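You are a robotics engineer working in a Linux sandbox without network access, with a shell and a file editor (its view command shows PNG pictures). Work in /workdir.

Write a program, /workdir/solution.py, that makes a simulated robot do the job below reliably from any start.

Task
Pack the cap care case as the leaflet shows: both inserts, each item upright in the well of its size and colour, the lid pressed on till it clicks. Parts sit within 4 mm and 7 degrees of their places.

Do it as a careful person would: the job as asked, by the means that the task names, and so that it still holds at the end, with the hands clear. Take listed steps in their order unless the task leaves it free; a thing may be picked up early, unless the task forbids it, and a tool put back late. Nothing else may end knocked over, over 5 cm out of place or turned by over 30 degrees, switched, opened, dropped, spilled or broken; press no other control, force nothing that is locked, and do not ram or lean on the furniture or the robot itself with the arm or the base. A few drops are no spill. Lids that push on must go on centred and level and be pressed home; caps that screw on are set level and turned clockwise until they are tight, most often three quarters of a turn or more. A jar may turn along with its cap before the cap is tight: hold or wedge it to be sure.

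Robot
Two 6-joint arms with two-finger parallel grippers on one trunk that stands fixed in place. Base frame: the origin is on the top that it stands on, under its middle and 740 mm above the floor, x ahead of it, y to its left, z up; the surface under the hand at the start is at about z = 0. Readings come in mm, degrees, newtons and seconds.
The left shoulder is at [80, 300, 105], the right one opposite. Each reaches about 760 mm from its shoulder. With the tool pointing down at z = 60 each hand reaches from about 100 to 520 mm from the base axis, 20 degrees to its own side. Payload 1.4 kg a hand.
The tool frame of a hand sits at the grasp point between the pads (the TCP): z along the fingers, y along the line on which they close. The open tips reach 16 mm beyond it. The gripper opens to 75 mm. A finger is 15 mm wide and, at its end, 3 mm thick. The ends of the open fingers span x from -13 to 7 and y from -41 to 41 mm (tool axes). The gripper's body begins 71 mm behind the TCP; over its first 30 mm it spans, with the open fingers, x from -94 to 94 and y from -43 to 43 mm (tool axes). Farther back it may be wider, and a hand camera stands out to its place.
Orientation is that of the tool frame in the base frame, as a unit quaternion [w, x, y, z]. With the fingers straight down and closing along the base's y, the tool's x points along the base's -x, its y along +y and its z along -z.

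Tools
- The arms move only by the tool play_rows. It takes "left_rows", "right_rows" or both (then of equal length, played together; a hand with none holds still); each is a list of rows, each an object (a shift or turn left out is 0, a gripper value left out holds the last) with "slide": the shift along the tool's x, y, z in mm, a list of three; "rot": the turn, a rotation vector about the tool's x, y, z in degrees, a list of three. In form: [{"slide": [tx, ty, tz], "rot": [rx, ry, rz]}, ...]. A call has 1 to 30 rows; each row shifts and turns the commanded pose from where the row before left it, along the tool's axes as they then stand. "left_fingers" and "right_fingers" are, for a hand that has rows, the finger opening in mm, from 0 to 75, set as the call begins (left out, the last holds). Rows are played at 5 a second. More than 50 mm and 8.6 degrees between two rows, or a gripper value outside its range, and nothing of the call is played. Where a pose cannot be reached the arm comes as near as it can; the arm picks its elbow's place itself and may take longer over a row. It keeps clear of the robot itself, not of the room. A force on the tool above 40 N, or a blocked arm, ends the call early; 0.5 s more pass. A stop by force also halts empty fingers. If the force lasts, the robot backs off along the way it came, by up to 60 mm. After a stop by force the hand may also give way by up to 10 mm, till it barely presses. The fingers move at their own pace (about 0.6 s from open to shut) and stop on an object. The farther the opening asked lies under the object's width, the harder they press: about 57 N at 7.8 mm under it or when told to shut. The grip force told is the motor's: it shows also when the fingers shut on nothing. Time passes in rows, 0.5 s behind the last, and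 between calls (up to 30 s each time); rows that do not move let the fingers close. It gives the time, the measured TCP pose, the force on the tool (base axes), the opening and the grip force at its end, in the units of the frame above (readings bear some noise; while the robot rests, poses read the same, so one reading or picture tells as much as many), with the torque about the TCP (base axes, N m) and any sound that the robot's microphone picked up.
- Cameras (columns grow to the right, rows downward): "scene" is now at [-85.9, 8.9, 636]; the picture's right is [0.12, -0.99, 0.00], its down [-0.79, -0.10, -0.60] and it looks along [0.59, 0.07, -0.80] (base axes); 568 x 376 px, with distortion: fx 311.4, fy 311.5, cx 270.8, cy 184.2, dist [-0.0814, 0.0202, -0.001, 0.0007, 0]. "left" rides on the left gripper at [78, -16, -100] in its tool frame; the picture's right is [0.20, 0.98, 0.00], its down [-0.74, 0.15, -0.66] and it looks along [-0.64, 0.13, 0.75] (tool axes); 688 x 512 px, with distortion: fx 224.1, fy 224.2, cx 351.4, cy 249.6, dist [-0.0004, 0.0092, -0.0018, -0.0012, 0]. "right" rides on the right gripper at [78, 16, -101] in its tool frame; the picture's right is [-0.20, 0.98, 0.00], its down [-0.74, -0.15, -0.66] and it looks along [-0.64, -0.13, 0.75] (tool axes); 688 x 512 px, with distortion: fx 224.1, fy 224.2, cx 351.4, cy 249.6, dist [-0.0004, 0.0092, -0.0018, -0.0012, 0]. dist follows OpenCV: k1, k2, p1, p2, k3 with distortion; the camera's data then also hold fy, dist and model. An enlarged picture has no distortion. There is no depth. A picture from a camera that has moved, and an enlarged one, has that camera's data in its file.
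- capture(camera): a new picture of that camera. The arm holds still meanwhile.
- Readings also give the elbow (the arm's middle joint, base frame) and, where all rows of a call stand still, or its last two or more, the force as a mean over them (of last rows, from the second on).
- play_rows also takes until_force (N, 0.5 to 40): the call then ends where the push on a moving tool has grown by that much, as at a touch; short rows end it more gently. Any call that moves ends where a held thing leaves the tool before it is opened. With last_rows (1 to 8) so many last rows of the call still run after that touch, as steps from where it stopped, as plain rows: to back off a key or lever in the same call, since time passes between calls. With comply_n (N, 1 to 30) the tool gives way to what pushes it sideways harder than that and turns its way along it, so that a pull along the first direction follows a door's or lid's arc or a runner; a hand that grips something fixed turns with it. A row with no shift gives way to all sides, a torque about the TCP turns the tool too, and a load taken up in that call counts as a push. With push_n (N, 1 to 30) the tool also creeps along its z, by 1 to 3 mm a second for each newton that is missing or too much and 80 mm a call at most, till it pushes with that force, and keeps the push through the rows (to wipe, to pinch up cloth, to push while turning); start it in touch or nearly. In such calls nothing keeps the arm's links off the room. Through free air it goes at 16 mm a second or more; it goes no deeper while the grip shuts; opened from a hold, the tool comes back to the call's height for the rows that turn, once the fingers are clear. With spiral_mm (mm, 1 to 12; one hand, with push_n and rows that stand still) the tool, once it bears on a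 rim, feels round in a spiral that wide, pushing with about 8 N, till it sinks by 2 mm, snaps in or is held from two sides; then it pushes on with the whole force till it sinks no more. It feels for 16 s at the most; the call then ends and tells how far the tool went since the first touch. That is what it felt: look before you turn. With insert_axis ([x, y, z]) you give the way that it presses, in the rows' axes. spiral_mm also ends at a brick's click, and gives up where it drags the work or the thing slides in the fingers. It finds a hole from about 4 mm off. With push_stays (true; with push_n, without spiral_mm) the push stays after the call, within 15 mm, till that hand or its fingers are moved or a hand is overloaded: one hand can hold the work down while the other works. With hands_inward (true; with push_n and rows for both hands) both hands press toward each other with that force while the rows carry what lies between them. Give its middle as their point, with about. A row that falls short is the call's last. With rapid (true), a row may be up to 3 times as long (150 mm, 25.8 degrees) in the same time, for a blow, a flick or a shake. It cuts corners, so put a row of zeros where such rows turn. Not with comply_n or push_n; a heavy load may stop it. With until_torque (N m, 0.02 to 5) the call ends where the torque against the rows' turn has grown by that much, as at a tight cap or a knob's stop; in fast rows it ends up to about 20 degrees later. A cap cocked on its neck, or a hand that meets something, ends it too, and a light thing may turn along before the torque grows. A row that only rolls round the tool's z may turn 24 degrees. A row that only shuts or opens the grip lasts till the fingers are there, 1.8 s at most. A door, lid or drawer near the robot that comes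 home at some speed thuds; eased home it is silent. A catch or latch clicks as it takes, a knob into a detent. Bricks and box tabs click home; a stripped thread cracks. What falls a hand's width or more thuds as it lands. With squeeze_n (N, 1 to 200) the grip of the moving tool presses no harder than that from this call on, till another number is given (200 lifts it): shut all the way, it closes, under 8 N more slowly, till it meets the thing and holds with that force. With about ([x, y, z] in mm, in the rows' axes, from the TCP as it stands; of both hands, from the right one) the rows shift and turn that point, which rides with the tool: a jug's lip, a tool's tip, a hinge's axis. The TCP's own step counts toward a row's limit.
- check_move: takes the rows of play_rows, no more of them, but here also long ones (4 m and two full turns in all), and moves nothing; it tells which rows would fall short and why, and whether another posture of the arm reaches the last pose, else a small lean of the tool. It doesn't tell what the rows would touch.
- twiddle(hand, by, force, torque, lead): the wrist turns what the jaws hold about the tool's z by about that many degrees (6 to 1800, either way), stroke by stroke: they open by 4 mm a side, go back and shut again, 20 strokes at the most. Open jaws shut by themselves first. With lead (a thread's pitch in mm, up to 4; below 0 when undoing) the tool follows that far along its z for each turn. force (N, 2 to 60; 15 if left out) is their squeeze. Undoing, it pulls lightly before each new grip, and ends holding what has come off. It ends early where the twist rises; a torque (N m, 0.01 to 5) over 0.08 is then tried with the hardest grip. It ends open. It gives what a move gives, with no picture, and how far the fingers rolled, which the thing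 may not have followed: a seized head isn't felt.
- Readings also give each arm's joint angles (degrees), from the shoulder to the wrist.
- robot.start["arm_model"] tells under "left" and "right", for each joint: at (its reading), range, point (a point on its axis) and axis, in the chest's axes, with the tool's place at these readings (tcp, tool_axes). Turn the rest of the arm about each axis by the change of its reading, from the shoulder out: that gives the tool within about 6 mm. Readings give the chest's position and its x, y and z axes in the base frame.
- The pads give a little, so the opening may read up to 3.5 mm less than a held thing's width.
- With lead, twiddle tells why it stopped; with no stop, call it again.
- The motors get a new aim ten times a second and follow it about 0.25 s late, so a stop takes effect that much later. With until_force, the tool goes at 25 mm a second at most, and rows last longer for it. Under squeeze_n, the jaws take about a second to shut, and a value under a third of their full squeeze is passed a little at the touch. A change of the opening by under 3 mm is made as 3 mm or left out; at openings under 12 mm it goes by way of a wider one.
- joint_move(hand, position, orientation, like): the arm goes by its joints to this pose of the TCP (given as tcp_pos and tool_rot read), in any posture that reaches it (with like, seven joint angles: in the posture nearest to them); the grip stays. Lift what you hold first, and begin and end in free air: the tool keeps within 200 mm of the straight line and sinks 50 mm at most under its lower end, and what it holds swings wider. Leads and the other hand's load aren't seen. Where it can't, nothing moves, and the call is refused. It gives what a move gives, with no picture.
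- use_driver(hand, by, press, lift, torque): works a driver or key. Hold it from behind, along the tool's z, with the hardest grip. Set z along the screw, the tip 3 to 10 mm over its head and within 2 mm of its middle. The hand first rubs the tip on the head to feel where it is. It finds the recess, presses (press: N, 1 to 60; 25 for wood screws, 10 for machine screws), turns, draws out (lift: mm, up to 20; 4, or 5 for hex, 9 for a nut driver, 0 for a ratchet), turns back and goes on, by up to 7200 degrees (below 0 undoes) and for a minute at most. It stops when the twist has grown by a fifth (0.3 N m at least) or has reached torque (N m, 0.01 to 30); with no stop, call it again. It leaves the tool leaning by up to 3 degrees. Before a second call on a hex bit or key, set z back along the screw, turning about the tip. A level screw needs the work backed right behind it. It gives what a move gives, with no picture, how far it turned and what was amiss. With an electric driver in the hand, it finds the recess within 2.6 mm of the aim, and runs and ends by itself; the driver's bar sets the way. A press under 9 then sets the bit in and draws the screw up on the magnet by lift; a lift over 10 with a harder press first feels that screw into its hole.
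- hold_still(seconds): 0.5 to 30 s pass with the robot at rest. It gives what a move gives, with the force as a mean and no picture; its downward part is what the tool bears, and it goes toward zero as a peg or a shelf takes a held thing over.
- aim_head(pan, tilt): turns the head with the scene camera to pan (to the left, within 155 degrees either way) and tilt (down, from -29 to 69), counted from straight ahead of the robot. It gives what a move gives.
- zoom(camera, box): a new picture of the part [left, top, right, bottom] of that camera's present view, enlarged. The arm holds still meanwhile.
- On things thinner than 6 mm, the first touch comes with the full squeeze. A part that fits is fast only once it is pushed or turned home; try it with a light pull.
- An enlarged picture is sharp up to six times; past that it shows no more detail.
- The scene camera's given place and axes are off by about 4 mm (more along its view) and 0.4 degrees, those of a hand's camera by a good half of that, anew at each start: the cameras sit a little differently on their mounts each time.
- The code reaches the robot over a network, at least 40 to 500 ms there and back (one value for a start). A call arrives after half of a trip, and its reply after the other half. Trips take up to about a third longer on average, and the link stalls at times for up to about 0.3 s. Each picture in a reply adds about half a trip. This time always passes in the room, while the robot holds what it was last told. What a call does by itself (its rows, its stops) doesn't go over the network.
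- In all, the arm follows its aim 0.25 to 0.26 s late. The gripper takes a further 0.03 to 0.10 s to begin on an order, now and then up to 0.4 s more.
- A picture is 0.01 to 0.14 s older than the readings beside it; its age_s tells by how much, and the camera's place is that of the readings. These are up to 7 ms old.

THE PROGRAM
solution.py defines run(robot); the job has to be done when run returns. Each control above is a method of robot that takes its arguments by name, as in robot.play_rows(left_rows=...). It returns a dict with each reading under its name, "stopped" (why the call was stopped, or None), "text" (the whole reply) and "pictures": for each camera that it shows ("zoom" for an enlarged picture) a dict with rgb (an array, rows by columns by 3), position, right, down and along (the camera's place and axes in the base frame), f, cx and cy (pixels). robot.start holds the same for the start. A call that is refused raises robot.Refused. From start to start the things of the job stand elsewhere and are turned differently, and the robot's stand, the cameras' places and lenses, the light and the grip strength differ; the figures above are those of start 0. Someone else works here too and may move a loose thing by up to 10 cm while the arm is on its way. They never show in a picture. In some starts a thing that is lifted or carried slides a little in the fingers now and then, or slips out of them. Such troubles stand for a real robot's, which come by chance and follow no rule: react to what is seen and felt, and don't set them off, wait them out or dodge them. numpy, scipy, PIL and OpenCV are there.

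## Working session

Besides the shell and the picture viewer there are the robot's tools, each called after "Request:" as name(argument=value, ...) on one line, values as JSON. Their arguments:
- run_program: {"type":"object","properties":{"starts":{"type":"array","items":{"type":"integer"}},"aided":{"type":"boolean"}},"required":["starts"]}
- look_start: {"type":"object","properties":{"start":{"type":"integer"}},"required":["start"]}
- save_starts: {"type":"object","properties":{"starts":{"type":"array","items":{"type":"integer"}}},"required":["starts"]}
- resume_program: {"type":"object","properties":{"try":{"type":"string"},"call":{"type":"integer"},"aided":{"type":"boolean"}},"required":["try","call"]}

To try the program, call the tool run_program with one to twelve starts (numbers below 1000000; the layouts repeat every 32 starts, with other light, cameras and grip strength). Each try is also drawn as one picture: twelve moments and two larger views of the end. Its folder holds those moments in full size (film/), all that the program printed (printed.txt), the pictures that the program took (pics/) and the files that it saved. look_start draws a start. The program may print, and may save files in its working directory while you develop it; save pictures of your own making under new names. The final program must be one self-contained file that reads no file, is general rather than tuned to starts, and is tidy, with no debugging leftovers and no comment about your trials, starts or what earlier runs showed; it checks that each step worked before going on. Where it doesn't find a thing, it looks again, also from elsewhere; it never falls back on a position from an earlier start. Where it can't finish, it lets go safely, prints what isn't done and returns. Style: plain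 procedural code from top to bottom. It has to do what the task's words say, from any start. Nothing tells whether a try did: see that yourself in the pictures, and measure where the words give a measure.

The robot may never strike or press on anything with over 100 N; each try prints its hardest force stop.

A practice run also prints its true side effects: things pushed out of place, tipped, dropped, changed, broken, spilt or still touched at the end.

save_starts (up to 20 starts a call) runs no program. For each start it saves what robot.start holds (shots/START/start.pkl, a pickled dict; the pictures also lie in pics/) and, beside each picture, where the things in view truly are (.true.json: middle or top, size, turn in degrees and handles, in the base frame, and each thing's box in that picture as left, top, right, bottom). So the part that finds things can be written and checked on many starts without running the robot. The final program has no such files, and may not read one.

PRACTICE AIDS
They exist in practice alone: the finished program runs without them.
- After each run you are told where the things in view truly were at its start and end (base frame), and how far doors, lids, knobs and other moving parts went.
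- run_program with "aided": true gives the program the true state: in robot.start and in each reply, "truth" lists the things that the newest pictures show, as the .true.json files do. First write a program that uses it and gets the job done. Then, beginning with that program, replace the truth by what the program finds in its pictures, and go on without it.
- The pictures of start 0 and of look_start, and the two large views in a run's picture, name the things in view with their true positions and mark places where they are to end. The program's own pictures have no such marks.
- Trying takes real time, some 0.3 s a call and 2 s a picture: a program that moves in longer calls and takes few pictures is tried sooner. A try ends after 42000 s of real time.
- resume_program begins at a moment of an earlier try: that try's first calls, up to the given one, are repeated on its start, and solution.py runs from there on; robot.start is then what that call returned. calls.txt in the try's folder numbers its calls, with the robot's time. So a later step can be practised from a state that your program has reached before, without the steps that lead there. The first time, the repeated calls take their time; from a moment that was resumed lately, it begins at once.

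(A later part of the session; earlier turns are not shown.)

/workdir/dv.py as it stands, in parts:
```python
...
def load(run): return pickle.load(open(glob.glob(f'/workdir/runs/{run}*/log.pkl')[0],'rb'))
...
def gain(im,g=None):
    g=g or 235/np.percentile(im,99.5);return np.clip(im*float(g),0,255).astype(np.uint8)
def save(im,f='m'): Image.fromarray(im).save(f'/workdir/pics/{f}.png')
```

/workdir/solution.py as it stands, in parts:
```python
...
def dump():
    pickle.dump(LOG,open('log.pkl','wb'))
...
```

View /workdir/pics/m.png

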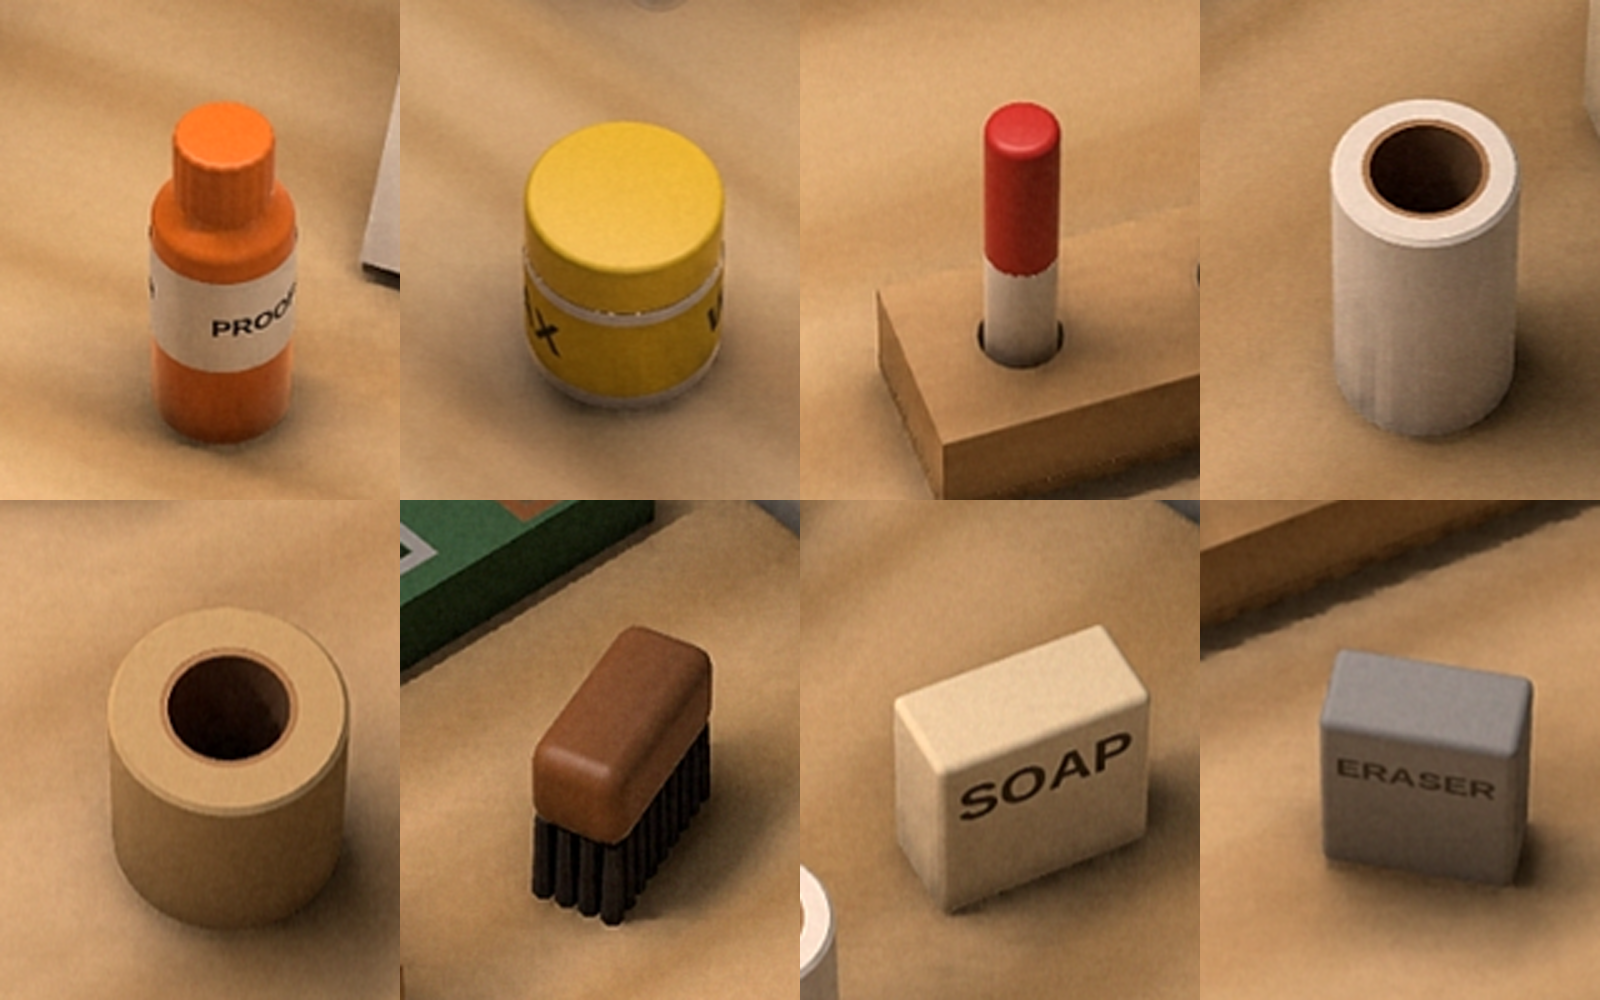

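```bash
cd /workdir
cat > build.sh <<'E'
#!/bin/bash
cd /workdir
cat src/[0-9]*.py > sol.py
if [ -n "$1" ]; then cat sol.py "$@" > solution.py; else cp sol.py solution.py; fi
python3 -c "import ast;ast.parse(open('/workdir/solution.py').read())"
E
chmod +x build.sh
cat > src/10_base.py <<'E'
"""Pack the cap care case: inserts, jars, bottles, rolls and blocks, pens, lid.

Lengths are in mm and angles in degrees; a pose is a 4x4 matrix in the base frame.
"""
import itertools

import cv2
import numpy as np
from scipy.spatial import ConvexHull
from scipy.spatial.transform import Rotation

# ---------------------------------------------------------------- poses


def spin(axis, angle):
    """Rotation matrices about axis 0, 1 or 2; the angle may be an array."""
    angle = np.radians(angle)
    i, j = (axis + 1) % 3, (axis + 2) % 3
    rot = np.zeros(np.shape(angle) + (3, 3))
    rot[..., axis, axis] = 1
    rot[..., i, i] = rot[..., j, j] = np.cos(angle)
    rot[..., j, i] = np.sin(angle)
    rot[..., i, j] = -np.sin(angle)
    return rot


def pose(place=(0, 0, 0), rot=np.eye(3)):
    place, rot = np.asarray(place, float), np.asarray(rot, float)
    out = np.zeros(np.broadcast_shapes(place.shape[:-1], rot.shape[:-2]) + (4, 4))
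    out[..., :3, :3] = rot
    out[..., :3, 3] = place
    out[..., 3, 3] = 1
    return out


def standing(x, y, yaw=0.0, z=0.0):
    return pose(np.stack(np.broadcast_arrays(x, y, z), -1), spin(2, yaw))


def inverse(frame):
    rot = np.swapaxes(frame[..., :3, :3], -1, -2)
    return pose(-(rot @ frame[..., :3, 3:])[..., 0], rot)


def carry(frame, points):
    """Points (n by 3) taken through one pose or through each of many."""
    return np.asarray(points, float) @ np.swapaxes(frame[..., :3, :3], -1, -2) + frame[..., None, :3, 3]


def nudge(step):
    """The pose of a shift and a rotation vector (six numbers)."""
    step = np.asarray(step, float)
    rot = Rotation.from_rotvec(step[..., 3:].reshape(-1, 3), degrees=True).as_matrix()
    return pose(step[..., :3], rot.reshape(step.shape[:-1] + (3, 3)))


def step_of(frame):
    return np.concatenate([frame[..., :3, 3], Rotation.from_matrix(frame[..., :3, :3]).as_rotvec(degrees=True)], -1)


def adjoint(frame):
    """Turns a small step in the frame's own axes into the same step in the outer axes."""
    rot = frame[:3, :3]
    out = np.zeros((6, 6))
    out[:3, :3] = out[3:, 3:] = rot
    out[:3, 3:] = np.radians(np.cross(frame[:3, 3], rot.T).T)
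    return out


def lifted(frame, height):
    return pose([0, 0, height]) @ frame


def yaw_of(frame):
    return np.degrees(np.arctan2(frame[..., 1, 0], frame[..., 0, 0]))


def lean_of(frame):
    return np.degrees(np.arccos(np.clip(frame[..., 2, 2], -1, 1)))


def wrap(angle, period=360.0):
    return (angle + period / 2) % period - period / 2


def norm(vector):
    return np.linalg.norm(vector, axis=-1)


def unit(vector):
    return vector / np.maximum(norm(vector), 1e-9)[..., None]


E
cat > src/20_shapes.py <<'E'
# ---------------------------------------------------------------- what the things look like

COLOURS = {
    'wood': (170, 135, 90), 'orange': (215, 105, 40), 'green': (65, 135, 65), 'blue': (60, 95, 175),
    'purple': (120, 70, 160), 'pink': (210, 115, 145), 'yellow': (215, 175, 35), 'teal': (45, 130, 135),
    'black': (45, 45, 45), 'red': (185, 45, 40), 'tan': (175, 145, 95), 'white': (200, 200, 195),
    'cream': (200, 190, 155), 'brown': (115, 72, 45), 'grey': (115, 118, 122), 'slate': (78, 82, 88),
    'felt': (45, 85, 50), 'navy': (48, 62, 100), 'hole': (35, 25, 15), 'dark': (25, 27, 28),
    'label': (150, 135, 105), 'rack': (150, 115, 70),
}
UP = np.array([0.0, 0.0, 1.0])
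INSERT_TOP, CASE_FLOOR, CASE_TOP, LID_TOP, LID_SEAT, RACK_TOP = 22.0, 3.0, 32.0, 78.0, 17.0, 26.0
BAYS = {'grey insert': -74.5, 'green insert': 74.5}
RIM = 4.5

# name: insert, x and y of the well, half sizes (a radius where the second is 0), colour, form
ITEMS = {
    'balm jar': ('grey insert', 42.3, 61.6, 19, 0, 'purple', 'jar'),
    'paste jar': ('grey insert', 42.3, 0, 19, 0, 'pink', 'jar'),
    'wax jar': ('grey insert', 42.3, -61.6, 19, 0, 'yellow', 'jar'),
    'proofer bottle': ('grey insert', -42.3, 61.6, 15, 0, 'orange', 'bottle'),
    'rinse bottle': ('grey insert', -42.3, 0, 15, 0, 'green', 'bottle'),
    'wash bottle': ('grey insert', -42.3, -61.6, 15, 0, 'blue', 'bottle'),
    'lint refill': ('green insert', 52, 61.5, 17, 0, 'white', 'roll'),
    'stain soap': ('green insert', 52, 0, 11, 23, 'cream', 'block'),
    'felt brush': ('green insert', 52, -61.5, 11, 23, 'brown', 'brush'),
    'sweatband tape': ('green insert', 0.3, 61.5, 20, 0, 'tan', 'roll'),
    'suede eraser': ('green insert', 0.3, -61.5, 9, 18, 'grey', 'block'),
    'teal fabric pen': ('green insert', -51, 69, 7, 0, 'teal', 'pen'),
    'purple fabric pen': ('green insert', -51, 23, 7, 0, 'purple', 'pen'),
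    'black fabric pen': ('green insert', -51, -23, 7, 0, 'black', 'pen'),
    'red fabric pen': ('green insert', -51, -69, 7, 0, 'red', 'pen'),
}
D = dict(cap_r=11, cap_z=61, cap_rho=1.0, sh_z=56, sh_rho=3.5, lab0=20, lab1=47, bot_r=15,
         jar_r=19, jar_rho=1.5, jar_w0=3, jar_w1=25, jar_w2=29, pen_r=7, pen_z=46, pen_rho=2,
         hole=10, roll_rho=1, block_rho=1.5, br_z=22, br_rho=4, br_in=1,
         lip_a=149.5, lip_b=94.5, in_a=148, in_b=93, base_z=17, floor=3, div=1.5, div_z=20, label=55,
         lid_z=78, h_a=40, h_b=8, h_rho=2.5, rack_a=90, rack_b=20, rack_z=26, ins_z=22)


def contour(a, b, spacing, inset=0.0):
    """Points and outward normals round a circle (b = 0) or a rectangle, short of its corners by inset."""
    if b == 0:
        turn = np.linspace(0, 2 * np.pi, max(16, round(2 * np.pi * round(a) / spacing)), endpoint=False)
        normals = np.stack([np.cos(turn), np.sin(turn), 0 * turn], -1)
        return a * normals, normals
    points, normals = [], []
    for side, (out, half) in enumerate([(a, b), (b, a)] * 2):
        count = max(2, round(2 * round(half) / spacing))
        along = ((np.arange(count) + 0.5) / count * 2 - 1) * (half - inset)
        rot = spin(2, 90 * side)
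        points.append(np.stack([out + 0 * along, along, 0 * along], -1) @ rot.T)
        normals.append(np.tile(rot[:, 0], (count, 1)))
    return np.vstack(points), np.vstack(normals)


def tone(colour):
    return np.log(np.array(COLOURS[colour], float) + 20)


def add_edge(shape, points, face, other, across=None, radius=0.0, colours=None, weight=1.0):
    """An edge between two faces, or a change of colour on one face in the direction across."""
    face, other = np.broadcast_to(face, points.shape), np.broadcast_to(other, points.shape)
    across = unit(face + other) if across is None else np.broadcast_to(across, points.shape)
    along = unit(np.cross(face, across))
    contrast = unit(tone(colours[1]) - tone(colours[0])) if colours else np.zeros(3)
    rest = np.tile([*contrast, radius, weight], (len(points), 1))
    shape['edges'].append(np.hstack([points, along, across, face, other, rest]))


def add_spots(shape, points, normals, colour):
    normals = np.broadcast_to(normals, points.shape)
    shape['spots'].append(np.hstack([points, normals, np.tile(tone(colour), (len(points), 1))]))


def add_solid(shape, a, b, low, high, x=0.0, y=0.0):
    """An upright prism as the planes that bound it: a normal and an offset each."""
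    sides = 16 if b == 0 else 4
    normals = np.vstack([spin(2, np.arange(sides) * 360 / sides)[:, :, 0], UP, -UP])
    reach = [a] * sides if b == 0 else [a, b, a, b]
    shape['solids'].append(np.c_[normals, normals @ [x, y, 0] + [*reach, high, -low]])


def add_part(shape, a, b, low, high, radius, spacing, foot=True, crease=0.3):
    """A cylinder or box with rounded edges; its foot is left out where it stands on another part."""
    add_solid(shape, a, b, low, high)
    points, normals = contour(a - radius, b and b - radius, spacing, 1.0)
    add_edge(shape, points + (high - radius) * UP, UP, normals, radius=radius, weight=crease)
    if foot:
        add_edge(shape, points + (low + radius) * UP, -UP, normals, radius=radius, weight=crease)
    heights = np.linspace(low + radius + 1, high - radius - 1, max(2, round((high - low) / spacing)))
    if b == 0:
        shape['flanks'].append((a, heights))
    for sx, sy in itertools.product((-1, 1), (-1, 1)) if b else ():
        corner = np.array([sx * (a - radius), sy * (b - radius), 0])
        add_edge(shape, corner + heights[:, None] * UP, [sx, 0, 0], [0, sy, 0], radius=radius, weight=crease)


def add_band(shape, a, b, heights, colour):
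    points, normals = contour(a, b, 9, 3)
    for height in heights:
        add_spots(shape, points + height * UP, normals, colour)


def add_stripe(shape, radius, height, below, above):
    points, normals = contour(radius, 0, 2.5)
    add_edge(shape, points + height * UP, normals, normals, UP, colours=(below, above))


def add_top(shape, a, b, height, colour, spacing=5):
    add_spots(shape, contour(a, b, spacing)[0] + height * UP, UP, colour)


def new_shape(a, b, height, period, patch):
    """period: the turn after which it looks the same; patch: height, half sizes and colour of its top."""
    return dict(a=a, b=b, height=height, period=period, patch=patch, edges=[], flanks=[], spots=[], solids=[])


def item_shape(a, b, colour, form):
    height = {'jar': 44, 'bottle': 78, 'pen': 80, 'roll': 60 if colour == 'white' else 42}.get(form, 44)
    shape = new_shape(a, b, height, 180 if b else 0, (height, a, b, colour))
    if form == 'jar':
        add_part(shape, D['jar_r'], 0, 0, height, D['jar_rho'], 2.5)
        add_top(shape, 13, 0, height, colour)
        add_band(shape, a, 0, (10, 36), colour)
        for level, colours in ((D['jar_w0'], ('white', colour)), (D['jar_w1'], (colour, 'white')), (D['jar_w2'], ('white', colour))):
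            add_stripe(shape, a, level, *colours)
    elif form == 'bottle':
        shape['patch'] = (height, 11, 0, colour)
        add_part(shape, D['bot_r'], 0, 0, D['sh_z'], D['sh_rho'], 2.5, foot=False, crease=0)
        points, normals = contour(a - 1.5, 0, 2.5)
        add_edge(shape, points + 1.5 * UP, -UP, normals, radius=1.5, weight=0)
        add_part(shape, D['cap_r'], 0, D['cap_z'], height, D['cap_rho'], 2.5, foot=False)
        add_top(shape, 6, 0, height, colour)
        add_band(shape, 11, 0, (69,), colour)
        add_band(shape, a, 0, (12, 51), colour)
        add_band(shape, a, 0, (25, 43), 'white')
        add_stripe(shape, a, D['lab0'], colour, 'white')
        add_stripe(shape, a, D['lab1'], 'white', colour)
    elif form == 'pen':
        add_part(shape, D['pen_r'], 0, 0, height, D['pen_rho'], 2.0, crease=0)
        add_top(shape, 2, 0, height, colour)
        add_band(shape, a, 0, (56, 70), colour)
        add_band(shape, a, 0, (12, 30, 40), 'white')
        add_stripe(shape, a, D['pen_z'], 'white', colour)
    elif form == 'roll':
        shape['patch'] = (height, 9, 0, 'hole')
        add_part(shape, a, 0, 0, height, D['roll_rho'], 2.5)
        points, normals = contour(D['hole'], 0, 2.0)
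        add_edge(shape, points + height * UP, UP, UP, normals, colours=('hole', colour))
        add_top(shape, 5, 0, height, 'hole')
        add_top(shape, a / 2 + 5.5, 0, height, colour, 4)
        add_band(shape, a, 0, (15, height - 12), colour)
    elif form == 'block':
        add_part(shape, a, b, 0, height, D['block_rho'], 2.5, crease=0.5)
        add_top(shape, a / 2, b - 5, height, colour)
        add_band(shape, a, b, (12, 38), colour)
    else:
        add_part(shape, a, b, D['br_z'], height, D['br_rho'], 2.5, foot=False, crease=0)
        add_part(shape, a - D['br_in'], b - D['br_in'], 0, D['br_z'], 2.0, 4.0, crease=0)
        add_top(shape, a / 2, b - 6, height, colour)
        add_band(shape, a, b, (33,), colour)
        add_band(shape, a - 1, b - 1, (10,), 'dark')
    return shape


def insert_shape(name, body):
    top = D['ins_z']
    shape = new_shape(72, 92, 42, 360, (top, 72, 92, body))
    add_part(shape, 72, 92, 0, top, 0.0, 9.0)
    add_solid(shape, 6, 16, top, 42)
    for insert, x, y, a, b, colour, _ in ITEMS.values():
        if insert != name:
            continue
        for grow, colours in ((1, ('dark', colour)), (1 + RIM, (colour, body))):
            points, normals = contour(a + grow, b and b + grow, 4.0, 1.0)
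            inside = np.abs(points[:, 0] + x) < 71
            add_edge(shape, points[inside] + [x, y, top], UP, UP, normals[inside], colours=colours)
        points = contour(a + 1 + RIM / 2, b and b + 1 + RIM / 2, 10)[0]
        add_spots(shape, points + [x, y, top], UP, colour)
    for x, y in itertools.product((-20, -68), range(-80, 81, 16)):
        add_spots(shape, np.array([[x + 3.0 * (x > -30 and body == 'slate') - 12 * (x > -30 and body == 'felt'), y, top]]), UP, body)
    return shape


def case_shape():
    shape = new_shape(154, 99, CASE_TOP, 360, (CASE_TOP / 2, 154, 99, 'navy'))
    lip_a, lip_b, in_a, in_b, base_z, floor = (D[k] for k in ('lip_a', 'lip_b', 'in_a', 'in_b', 'base_z', 'floor'))
    for sign in (-1, 1):
        add_solid(shape, (lip_a - in_a) / 2, lip_b, 0, CASE_TOP, x=sign * (lip_a + in_a) / 2)
        add_solid(shape, lip_a, (lip_b - in_b) / 2, 0, CASE_TOP, y=sign * (lip_b + in_b) / 2)
        add_solid(shape, (154 - in_a) / 2, 99, 0, base_z, x=sign * (154 + in_a) / 2)
        add_solid(shape, 154, (99 - in_b) / 2, 0, base_z, y=sign * (99 + in_b) / 2)
    add_solid(shape, D['div'], in_b, 0, D['div_z'])
    points, normals = contour(154, 99, 6, 8)
    add_edge(shape, points, -UP, normals, weight=0)
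    add_edge(shape, points + base_z * UP, UP, normals, weight=0.3)
    points, normals = contour(lip_a, lip_b, 6, 4)
    add_edge(shape, points + CASE_TOP * UP, UP, normals, weight=0.3)
    points, normals = contour(in_a, in_b, 8, 6)
    add_edge(shape, points + floor * UP, UP, UP, normals, weight=0.5)
    for x in (-120, -75, -30, 30, 75, 120):
        add_spots(shape, np.array([[x, y, floor] for y in (-70, -25, 25, 70)], float), UP, 'navy')
    add_band(shape, 154, 99, (2.0,), 'navy')
    return shape


def lid_shape():
    shape = new_shape(154, 99, 94, 180, (90, 40, 9, 'navy'))
    add_part(shape, 154, 99, 0, D['lid_z'], 1.0, 6.0, crease=0.5)
    add_part(shape, D['h_a'], D['h_b'], D['lid_z'], 94, D['h_rho'], 2.5, crease=0)
    add_top(shape, 34, 3, 94, 'navy')
    add_band(shape, D['h_a'], D['h_b'], (86,), 'navy')
    return shape


def rack_shape():
    shape = new_shape(90, 20, RACK_TOP, 180, None)
    add_part(shape, D['rack_a'], D['rack_b'], 0, D['rack_z'], 0.0, 5.0, crease=1.0)
    add_top(shape, 85, 15, RACK_TOP, 'rack', 15)
    return shape


def make_shapes():
    shapes = {name: item_shape(*row[3:]) for name, row in ITEMS.items()}
    shapes.update({'grey insert': insert_shape('grey insert', 'slate'), 'green insert': insert_shape('green insert', 'felt'),
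                   'care case': case_shape(), 'case lid': lid_shape(), 'pen rack': rack_shape()})
    for shape in shapes.values():
        shape['edges'], shape['spots'] = np.vstack(shape['edges']), np.vstack(shape['spots'])
    return shapes


SHAPES = make_shapes()


E
cat > src/40_vision.py <<'E'
# ---------------------------------------------------------------- matching a thing to a picture


def pixels(view, points):
    """Where points, given in the camera's axes, appear in the picture."""
    depth = np.maximum(points[..., 2], 1.0)
    x, y = np.clip(points[..., 0] / depth, -2.5, 2.5), np.clip(points[..., 1] / depth, -2.5, 2.5)
    if 'dist' in view:
        k1, k2, p1, p2 = view['dist'][:4]
        r2 = x * x + y * y
        swell = 1 + k1 * r2 + k2 * r2 * r2
        x, y = x * swell + 2 * p1 * x * y + p2 * (r2 + 2 * x * x), y * swell + p1 * (r2 + 2 * y * y) + 2 * p2 * x * y
    return np.stack([view['cx'] + view['f'] * x, view['cy'] + view.get('fy', view['f']) * y], -1)


def probe(image, places):
    flat = places.reshape(-1, places.shape[-2], 2).astype(np.float32)
    if not flat.size:
        return np.zeros(places.shape[:-1] + image.shape[2:])
    return cv2.remap(image, flat, None, cv2.INTER_LINEAR).reshape(places.shape[:-1] + image.shape[2:])


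def blurred(view, blur):
    """The picture's tones (log of the colour, balanced on the table's wood), smoothed by so many pixels."""
    if blur not in view['tones']:
        view['tones'][blur] = np.log(cv2.GaussianBlur(view['image'], (0, 0), blur) + 20)
    return view['tones'][blur]


def moved_planes(frame, planes):
    normals = planes[:, :3] @ frame[:3, :3].T
    return np.c_[normals, planes[:, 3] + normals @ frame[:3, 3]]


def hidden(points, eye, solids, shrink=0.4):
    """Whether the line of sight to each point passes through one of the solids."""
    out = np.zeros(len(points), bool)
    for planes in solids:
        start = points @ planes[:, :3].T - planes[:, 3] + shrink
        slope = (eye - points) @ planes[:, :3].T
        cross = -start / np.where(np.abs(slope) < 1e-9, 1e-9, slope)
        enter = np.where(slope <= -1e-9, cross, 0).max(1, initial=0)
        leave = np.where(slope > -1e-9, cross, 1).min(1, initial=1)
        out |= enter < leave
    return out


def features(view, shape, seen, blockers):
    """The edge points and colour spots of a shape that show when its pose in the camera's axes is seen."""
    back = inverse(seen)
    eye, table = back[:3, 3], shape['edges']
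    core, along, across, face, other, contrast = (table[:, i:i + 3] for i in range(0, 18, 3))
    sight = unit(eye - core)
    first, second = (face * sight).sum(1), (other * sight).sum(1)
    outline = (first > 0) != (second > 0)
    sideways = unit(np.cross(along, sight))
    sideways *= np.sign((sideways * across).sum(1))[:, None]
    across = np.where(outline[:, None], sideways, across)
    flat = (face * other).sum(1) > 0.9
    weight = np.where(outline, 1.0, table[:, 19]) * (np.maximum(first, second) > np.where(flat, 0.25, 0.0))
    rows = [np.c_[core + across * table[:, 18:19], along, across, contrast, weight, outline]]
    for radius, heights in shape['flanks']:
        swing = np.degrees(np.arccos(min(1.0, radius / max(norm(eye[:2]), 1e-6))))
        for sign in (-1, 1):
            normal = spin(2, sign * swing) @ unit(eye * [1, 1, 0])
            rest = np.tile([*UP, *normal, 0, 0, 0, 1, 1], (len(heights), 1))
            rows.append(np.c_[radius * normal + heights[:, None] * UP, rest])
    edges = np.vstack(rows)
    edges = np.c_[edges, np.arange(len(edges))][edges[:, 12] > 0]
    spots = shape['spots']
    spots = spots[(unit(eye - spots[:, :3]) * spots[:, 3:6]).sum(1) > 0.3]
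    solids = [moved_planes(back, planes) for planes in blockers]
    found, total = [], 0
    for table in (edges, spots):
        table = table[~hidden(table[:, :3], eye, shape['solids'][shape.get('clear', 0):], 1.2)]
        total = total or max(len(table), 1)
        points = carry(seen, table[:, :3])
        free = (probe(view['free'], pixels(view, points)) > 0.99) & (points[:, 2] > 20)
        found.append(table[free & ~hidden(table[:, :3], eye, solids, -0.5)])
    edges, spots = found
    places = pixels(view, carry(seen, edges[:, :3]))
    run = pixels(view, carry(seen, edges[:, :3] + 0.1 * edges[:, 3:6])) - places
    normals = unit(run[:, ::-1] * [1, -1])
    away = pixels(view, carry(seen, edges[:, :3] + 0.1 * edges[:, 6:9])) - places
    normals *= np.sign((normals * away).sum(1))[:, None]
    return dict(points=edges[:, :3], across=edges[:, 6:9], contrast=edges[:, 9:12], weight=edges[:, 12],
                outline=edges[:, 13], index=edges[:, 14].astype(int), places=places, normals=normals, spots=spots, share=len(edges) / total)


def likeness(tones, wanted, side=False):
    """From 0 to 1: how well tones fit the wanted ones, allowing for shade and gloss."""
    gap = tones - wanted
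    light = gap.mean(-1)
    gap = gap - light[..., None]
    hue = wanted - wanted.mean(-1, keepdims=True)
    strength = norm(hue)
    fade = (gap * unit(hue)).sum(-1)
    off = np.maximum((gap * gap).sum(-1) - fade ** 2, 0)
    miss = (off / (0.085 + 0.1 * strength) ** 2 + (fade / (0.11 + 0.28 * strength)) ** 2
            + ((light + 0.25 * side) / (0.42 + 0.12 * side)) ** 2)
    return np.exp(-0.5 * miss)


def strength_of(change, contrast):
    """How strongly a change of tone looks like the edge: along its contrast where that is known."""
    return np.where(norm(contrast) > 0, (change * contrast).sum(-1), norm(change))


def match(view, marks, poses, blur):
    """A smooth score for each of many poses."""
    tones = blurred(view, blur)
    pick = slice(None, None, 1 + len(marks['points']) // 160)
    places = pixels(view, carry(poses, marks['points'][pick]))
    step = 1.2 * blur * marks['normals'][pick]
    change = strength_of(probe(tones, places + step) - probe(tones, places - step), marks['contrast'][pick])
    weight = marks['weight'][pick] * (probe(view['free'], places) > 0.99)
    score = (change / (np.abs(change) + 0.15) * weight).sum(1) / marks['weight'][pick].sum()
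    return score + 0.5 * colour_fit(view, marks, poses, blur)


def colour_fit(view, marks, poses, blur):
    spots = marks['spots'][::1 + len(marks['spots']) // 80]
    if not len(spots):
        return 0.0
    tones = probe(blurred(view, min(blur, 1.4)), pixels(view, carry(poses, spots[:, :3])))
    return likeness(tones, spots[:, 6:], spots[:, 5] < 0.5).mean(-1)


def find_edges(view, marks, reach):
    """For each edge point: how far along its normal the picture's edge lies, and how sure that is."""
    offsets = np.arange(-reach - 1.0, reach + 1.01, 0.5)
    line = marks['places'][:, None] + offsets[:, None] * marks['normals'][:, None]
    side = marks['normals'][:, None, ::-1] * [1, -1]
    profile = sum(probe(view['smooth'], line + k * side) for k in (-1, 0, 1)) / 3
    change = (profile[:, 2:] - profile[:, :-2]) / (profile.mean(1, keepdims=True) + 20)
    strength = strength_of(change, marks['contrast'][:, None])
    offsets = offsets[1:-1]
    peak = (strength[:, 1:-1] >= strength[:, :-2]) & (strength[:, 1:-1] > strength[:, 2:])
    best = np.argmax(strength[:, 1:-1] * peak * np.exp(-(offsets[1:-1] / reach) ** 2), 1) + 1
    rows = np.arange(len(best))
    before, top, after = strength[rows, best - 1], strength[rows, best], strength[rows, best + 1]
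    good = peak[rows, best - 1] & (top > 0.012)
    shift = offsets[best] + good * 0.25 * (before - after) / np.minimum(before - 2 * top + after, -1e-9)
    return shift, good * top ** 2 / (top ** 2 + 0.035 ** 2)


def slopes(view, marks, seen):
    """How each edge point moves along its normal with a step of the pose, or as the outline swells."""
    shifted = np.concatenate([carry(seen @ nudge(0.01 * np.eye(6)), marks['points']),
                              carry(seen, marks['points'] + 0.01 * marks['across'] * marks['outline'][:, None])[None]])
    return ((pixels(view, shifted) - marks['places']) * marks['normals']).sum(-1).T / 0.01


def locate(view, name, guess, spread, blockers=()):
    """Fit a thing's pose in the camera's axes, from a guess whose steps have the covariance spread.

    Gives the pose, the information matrix of the picture alone and a quality from 0 to 1, or None.
    """
    shape, seen = SHAPES[name], guess
    marks = features(view, shape, seen, blockers)
    if len(marks['points']) < 12:
        return None
    root = np.linalg.cholesky(spread + 1e-8 * np.eye(6))
    doubt = np.percentile(norm(slopes(view, marks, seen)[:, :6] @ root), 80)
    random = np.random.default_rng(0)
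    steps, width = np.zeros((1, 6)), 1.2
    while doubt * width > 1.0:
        count = 900 if len(steps) == 1 and doubt > 5 else 240
        steps = np.vstack([steps, steps[np.arange(count) % len(steps)] + width * random.normal(size=(count, 6))])
        blur = 2.8 if doubt * width > 8 else 1.4 if doubt * width > 2.5 else 0.8
        score = match(view, marks, guess @ nudge(steps @ root.T), blur) - 0.002 * (steps ** 2).sum(1)
        steps, width = steps[np.argsort(-score)[:5]], width * 0.45
        seen = guess @ nudge(root @ steps[0])
    prior = np.zeros((7, 7))
    prior[:6, :6] = np.linalg.inv(spread + 1e-8 * np.eye(6))
    prior[6, 6] = 1 / (0.08 + 0.2 * seen[2, 3] / view['f']) ** 2
    for reach in (4.0, 3.0, 2.0, 2.0):
        marks = features(view, shape, seen, blockers)
        if len(marks['points']) < 12:
            return None
        shift, sure = find_edges(view, marks, reach)
        slope = slopes(view, marks, seen)
        so_far, step = np.append(step_of(inverse(guess) @ seen), 0), np.zeros(7)
        for tight in (reach, reach / 2, reach / 2.5, reach / 2.5):
            miss = shift - slope @ step
            weight = sure * marks['weight'] / (1 + (miss / tight) ** 2) ** 2
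            weight = weight / (0.4 ** 2 * (1 + weight.sum() / 40))
            information = slope.T @ (slope * weight[:, None])
            step = np.linalg.solve(information + prior, slope.T @ (weight * shift) - prior @ so_far)
        evidence, start = slope.T @ (weight * shift), seen
        seen = seen @ nudge(step[:6])
    swell = information[:6, 6] / (information[6, 6] + prior[6, 6])
    support = np.average(sure * np.exp(-0.5 * (miss / (0.7 + 0.15 * view['f'] / seen[2, 3])) ** 2), weights=marks['weight'])
    colour = float(colour_fit(view, marks, seen, 0.8))
    return dict(seen=seen, start=start, information=information[:6, :6] - np.outer(swell, information[6, :6]),
                evidence=evidence[:6] - swell * evidence[6], support=support, colour=colour, share=marks['share'],
                quality=support * colour ** 0.5, marks=marks, miss=miss, shift=shift, weight=weight, slope=slope)


E
./build.sh
cat > dv2.py <<'E'
from dv import load,gain,save,grid
import sol,pickle,glob,sys,time
from sol import *
np.set_printoptions(precision=2,suppress=True,linewidth=170)
def rawview(c,gains=None):
    v={k:c[k] for k in ('f','fy','cx','cy','dist') if k in c}
    v['rgb']=c['rgb'];v['pose']=pose(c['position'],np.array([c['right'],c['down'],c['along']]).T)
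    if gains is None: gains=wood_gain(c['rgb'])
    v['image']=(c['rgb']*gains).astype(np.float32);v['smooth']=cv2.GaussianBlur(v['image'],(0,0),.7);v['tones']={}
    v['free']=np.zeros(c['rgb'].shape[:2],np.float32);v['free'][3:-3,3:-3]=1
    return v
def wood_gain(rgb):
    t=np.log(cv2.resize(rgb,None,fx=.25,fy=.25,interpolation=cv2.INTER_AREA).reshape(-1,3)+5.)
    warm=t[:,0]-t[:,2];k=(warm>.3)&(warm<1.1)&(np.abs(t[:,0]-t[:,1]-.38*warm)<.15)
    return np.array(COLOURS['wood'])/(np.exp(np.median(t[k],0))-5)
def tpose(t): return standing(t['centre'][0],t['centre'][1],t['yaw'],t['foot_top_z'][0])
def overlay(v,fits,s=2,box=None):
    im=cv2.resize(gain(v['rgb']),None,fx=s,fy=s,interpolation=cv2.INTER_CUBIC)
    for f in fits:
        if f is None: continue
        u=pixels(v,carry(f['seen'],f['marks']['points']));w=f['weight']/max(f['weight'].max(),1e-9)
        for p,k in zip(u,w): cv2.circle(im,tuple(int(x) for x in np.round(((p+.5)*s-.5)*8)),7,(0,255,255) if k>.15 else (255,0,255),-1,cv2.LINE_AA,3)
    if box is not None: im=cv2.getRectSubPix(im,(int(box[2]),int(box[3])),(float(box[0]*s),float(box[1]*s)))
    return im
def tiles(ims,n):
    ims=ims+[np.zeros_like(ims[0])]*(-len(ims)%n)
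    return np.vstack([np.hstack(ims[i:i+n]) for i in range(0,len(ims),n)])
E
cat > g1.py <<'E'
from dv2 import *
SHAPES['case lid']['clear']=1
OBS=[]
def world_blockers(T,v,skip):
    return [moved_planes(inverse(v['pose'])@P,pl) for n,P in T.items() if n!=skip and n!='case lid' for pl in SHAPES[n]['solids']]
for s in ['010_start31','010_start4','010_start13']:
    L=dict(load(s));T={n:tpose(t) for n,t in L['truth'].items()}
    a,b=T['red fabric pen'],T['teal fabric pen'];T['pen rack']=standing(*(a+b)[:2,3]/2,yaw_of(a))
    g=wood_gain(L['start']['pictures']['scene']['rgb'])
    for n in T:
        v=rawview(L['z '+(n if n!='pen rack' else 'black fabric pen')]['pictures']['zoom'],g)
        if n=='care case': off=np.eye(4)
        S=np.diag([6,6,.5,.1,.1,1.])**2
        f=locate(v,n,inverse(v['pose'])@T[n],S)
        if f is None: print(s,n,None);continue
        Tn={k:v['pose']@f['seen']@inverse(T[n])@P for k,P in T.items()}
        bl=world_blockers(Tn,v,n)
        f=locate(v,n,f['seen'],np.diag([1.5,1.5,.5,.1,.1,.5])**2,bl)
        OBS.append((s,n,v,f,bl))
        print(s,n,np.round([f['support'],f['colour'],f['share']],2),step_of(v['pose']@f['seen']@inverse(T[n])@pose(T[n][:3,3]))[:3]-T[n][:3,3])
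pickle.dump(OBS,open('g1.pkl','wb'))
ims=[overlay(v,[f],2,(*pixels(v,carry(f['seen'],[[0,0,SHAPES[n]['height']/2]]))[0],330,400)) for s,n,v,f,b in OBS if s=='010_start31' and n in ['proofer bottle','wax jar','red fabric pen','lint refill','sweatband tape','felt brush','stain soap','suede eraser']]
save(tiles(ims,4))
ims=[overlay(v,[f],1.5) for s,n,v,f,b in OBS if s=='010_start13' and n in ['care case','case lid','pen rack','grey insert']]
save(tiles(ims,2),'m2')
E
time python3 g1.py
```

```text
010_start31 care case [0.63 0.22 0.7 ] [-3.93 -7.48  0.91]
010_start31 grey insert [0.84 0.68 0.96] [-7.71 -1.96 -2.49]
010_start31 wash bottle [0.62 0.23 1.  ] [ 1.77 -4.32 -0.22]
010_start31 rinse bottle [0.67 0.15 1.  ] [ 1.83 -4.64 -0.16]
010_start31 proofer bottle [0.58 0.62 1.  ] [-0.48 -5.03 -0.38]
010_start31 wax jar [0.71 0.69 1.  ] [ 0.97 -5.07 -0.02]
010_start31 paste jar [0.69 0.39 1.  ] [ 3.05 -4.87 -0.02]
010_start31 balm jar [0.7  0.31 1.  ] [ 0.21 -5.4  -0.1 ]
010_start31 green insert [0.81 0.64 0.97] [-7.6  -0.13 -2.68]
010_start31 red fabric pen [0.94 0.48 0.71] [-5.4  -1.9  -0.07]
010_start31 black fabric pen [0.92 0.15 0.71] [-6.63 -1.4  -0.03]
010_start31 purple fabric pen [0.92 0.3  0.71] [-6.83 -1.89 -0.1 ]
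010_start31 teal fabric pen [0.91 0.36 0.71] [-6.9  -1.16 -0.08]
010_start31 suede eraser [0.89 0.25 1.  ] [-6.22 -1.91 -0.13]
010_start31 sweatband tape [0.9  0.69 1.  ] [-6.02 -1.7  -0.04]
010_start31 felt brush [0.83 0.81 1.  ] [-8.32  0.77 -0.13]
010_start31 case lid [0.36 0.36 0.88] [ -0.06 -17.55   0.39]
010_start31 stain soap [0.86 0.54 1.  ] [-6.31  0.84 -0.18]
010_start31 lint refill [0.89 0.36 1.  ] [-6.52 -0.11 -0.09]
010_start31 pen rack [0.72 0.9  0.9 ] [-7.64 -1.62 -0.2 ]
010_start4 care case [0.59 0.21 0.95] [-0.35 -7.71 -0.69]
010_start4 grey insert [0.62 0.75 0.85] [-8.93 -2.95 -3.08]
010_start4 wash bottle [0.58 0.33 1.  ] [-0.84 -6.52 -0.02]
010_start4 rinse bottle [0.49 0.34 1.  ] [-0.09 -7.88 -0.18]
010_start4 proofer bottle [0.49 0.69 1.  ] [ 1.76 -7.04 -0.19]
010_start4 wax jar [0.7  0.56 1.  ] [-2.19 -6.7  -0.25]
010_start4 paste jar [0.65 0.57 1.  ] [-0.55 -7.85 -0.24]
010_start4 balm jar [0.71 0.48 1.  ] [-3.28 -5.88 -0.15]
010_start4 green insert [0.56 0.65 0.85] [-10.72   0.34  -2.34]
010_start4 red fabric pen [0.91 0.4  0.71] [-7.5  -3.19 -0.35]
010_start4 black fabric pen [0.89 0.16 0.71] [-8.11 -2.38 -0.34]
010_start4 purple fabric pen [0.9  0.35 0.71] [-7.84 -1.53 -0.22]
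010_start4 teal fabric pen [0.9  0.41 0.72] [-8.46 -1.88 -0.32]
010_start4 suede eraser [0.78 0.41 1.  ] [-6.69 -3.32 -0.23]
010_start4 sweatband tape [0.85 0.78 1.  ] [-7.1 -5.8 -0.5]
010_start4 felt brush [0.7  0.91 1.  ] [-8.3  -0.76 -0.2 ]
010_start4 stain soap [0.86 0.65 1.  ] [-8.91  0.57 -0.4 ]
010_start4 case lid [0.28 0.73 0.88] [ -2.01 -15.14  -0.19]
010_start4 lint refill [0.82 0.44 1.  ] [-8.21 -1.12 -0.41]
010_start4 pen rack [0.62 0.92 0.78] [-8.14 -3.65 -0.19]
010_start13 care case [0.64 0.31 0.74] [ 0.69 -9.56  0.89]
010_start13 grey insert [0.89 0.79 0.91] [-2.89 -8.33  0.69]
010_start13 wash bottle [0.58 0.55 1.  ] [ 5.95 -4.39  0.  ]
010_start13 rinse bottle [0.6  0.22 1.  ] [ 5.18 -6.89  0.06]
010_start13 proofer bottle [0.6  0.64 1.  ] [ 8.1  -4.35 -0.04]
010_start13 wax jar [0.75 0.56 1.  ] [ 8.44 -3.96 -0.13]
010_start13 paste jar [0.68 0.55 1.  ] [ 8.95 -2.66  0.01]
010_start13 balm jar [0.81 0.52 1.  ] [ 4.06 -6.43 -0.22]
010_start13 green insert [0.72 0.41 0.98] [-3.71 -9.74  0.18]
010_start13 red fabric pen [0.92 0.58 0.71] [-0.91 -8.72  0.08]
010_start13 black fabric pen [0.91 0.31 0.71] [-1.5  -9.77  0.06]
010_start13 purple fabric pen [0.9  0.38 0.71] [-2.01 -9.63  0.13]
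010_start13 teal fabric pen [0.91 0.44 0.71] [-2.59 -9.62  0.08]
010_start13 suede eraser [0.89 0.4  1.  ] [-1.22 -8.79 -0.03]
010_start13 sweatband tape [0.87 0.79 1.  ] [-0.56 -8.64  0.32]
010_start13 felt brush [0.83 0.88 1.  ] [-0.68 -8.54  0.13]
010_start13 stain soap [0.84 0.6  1.  ] [-2.85 -8.8  -0.13]
010_start13 lint refill [0.81 0.46 1.  ] [-3.82 -8.95  0.13]
010_start13 case lid [0.4  0.81 0.96] [15.2  -5.74 -1.75]
010_start13 pen rack [0.77 0.93 0.82] [-4.3  -7.24  0.98]
real	0m8.179s
user	0m5.925s
sys	0m2.445s
```

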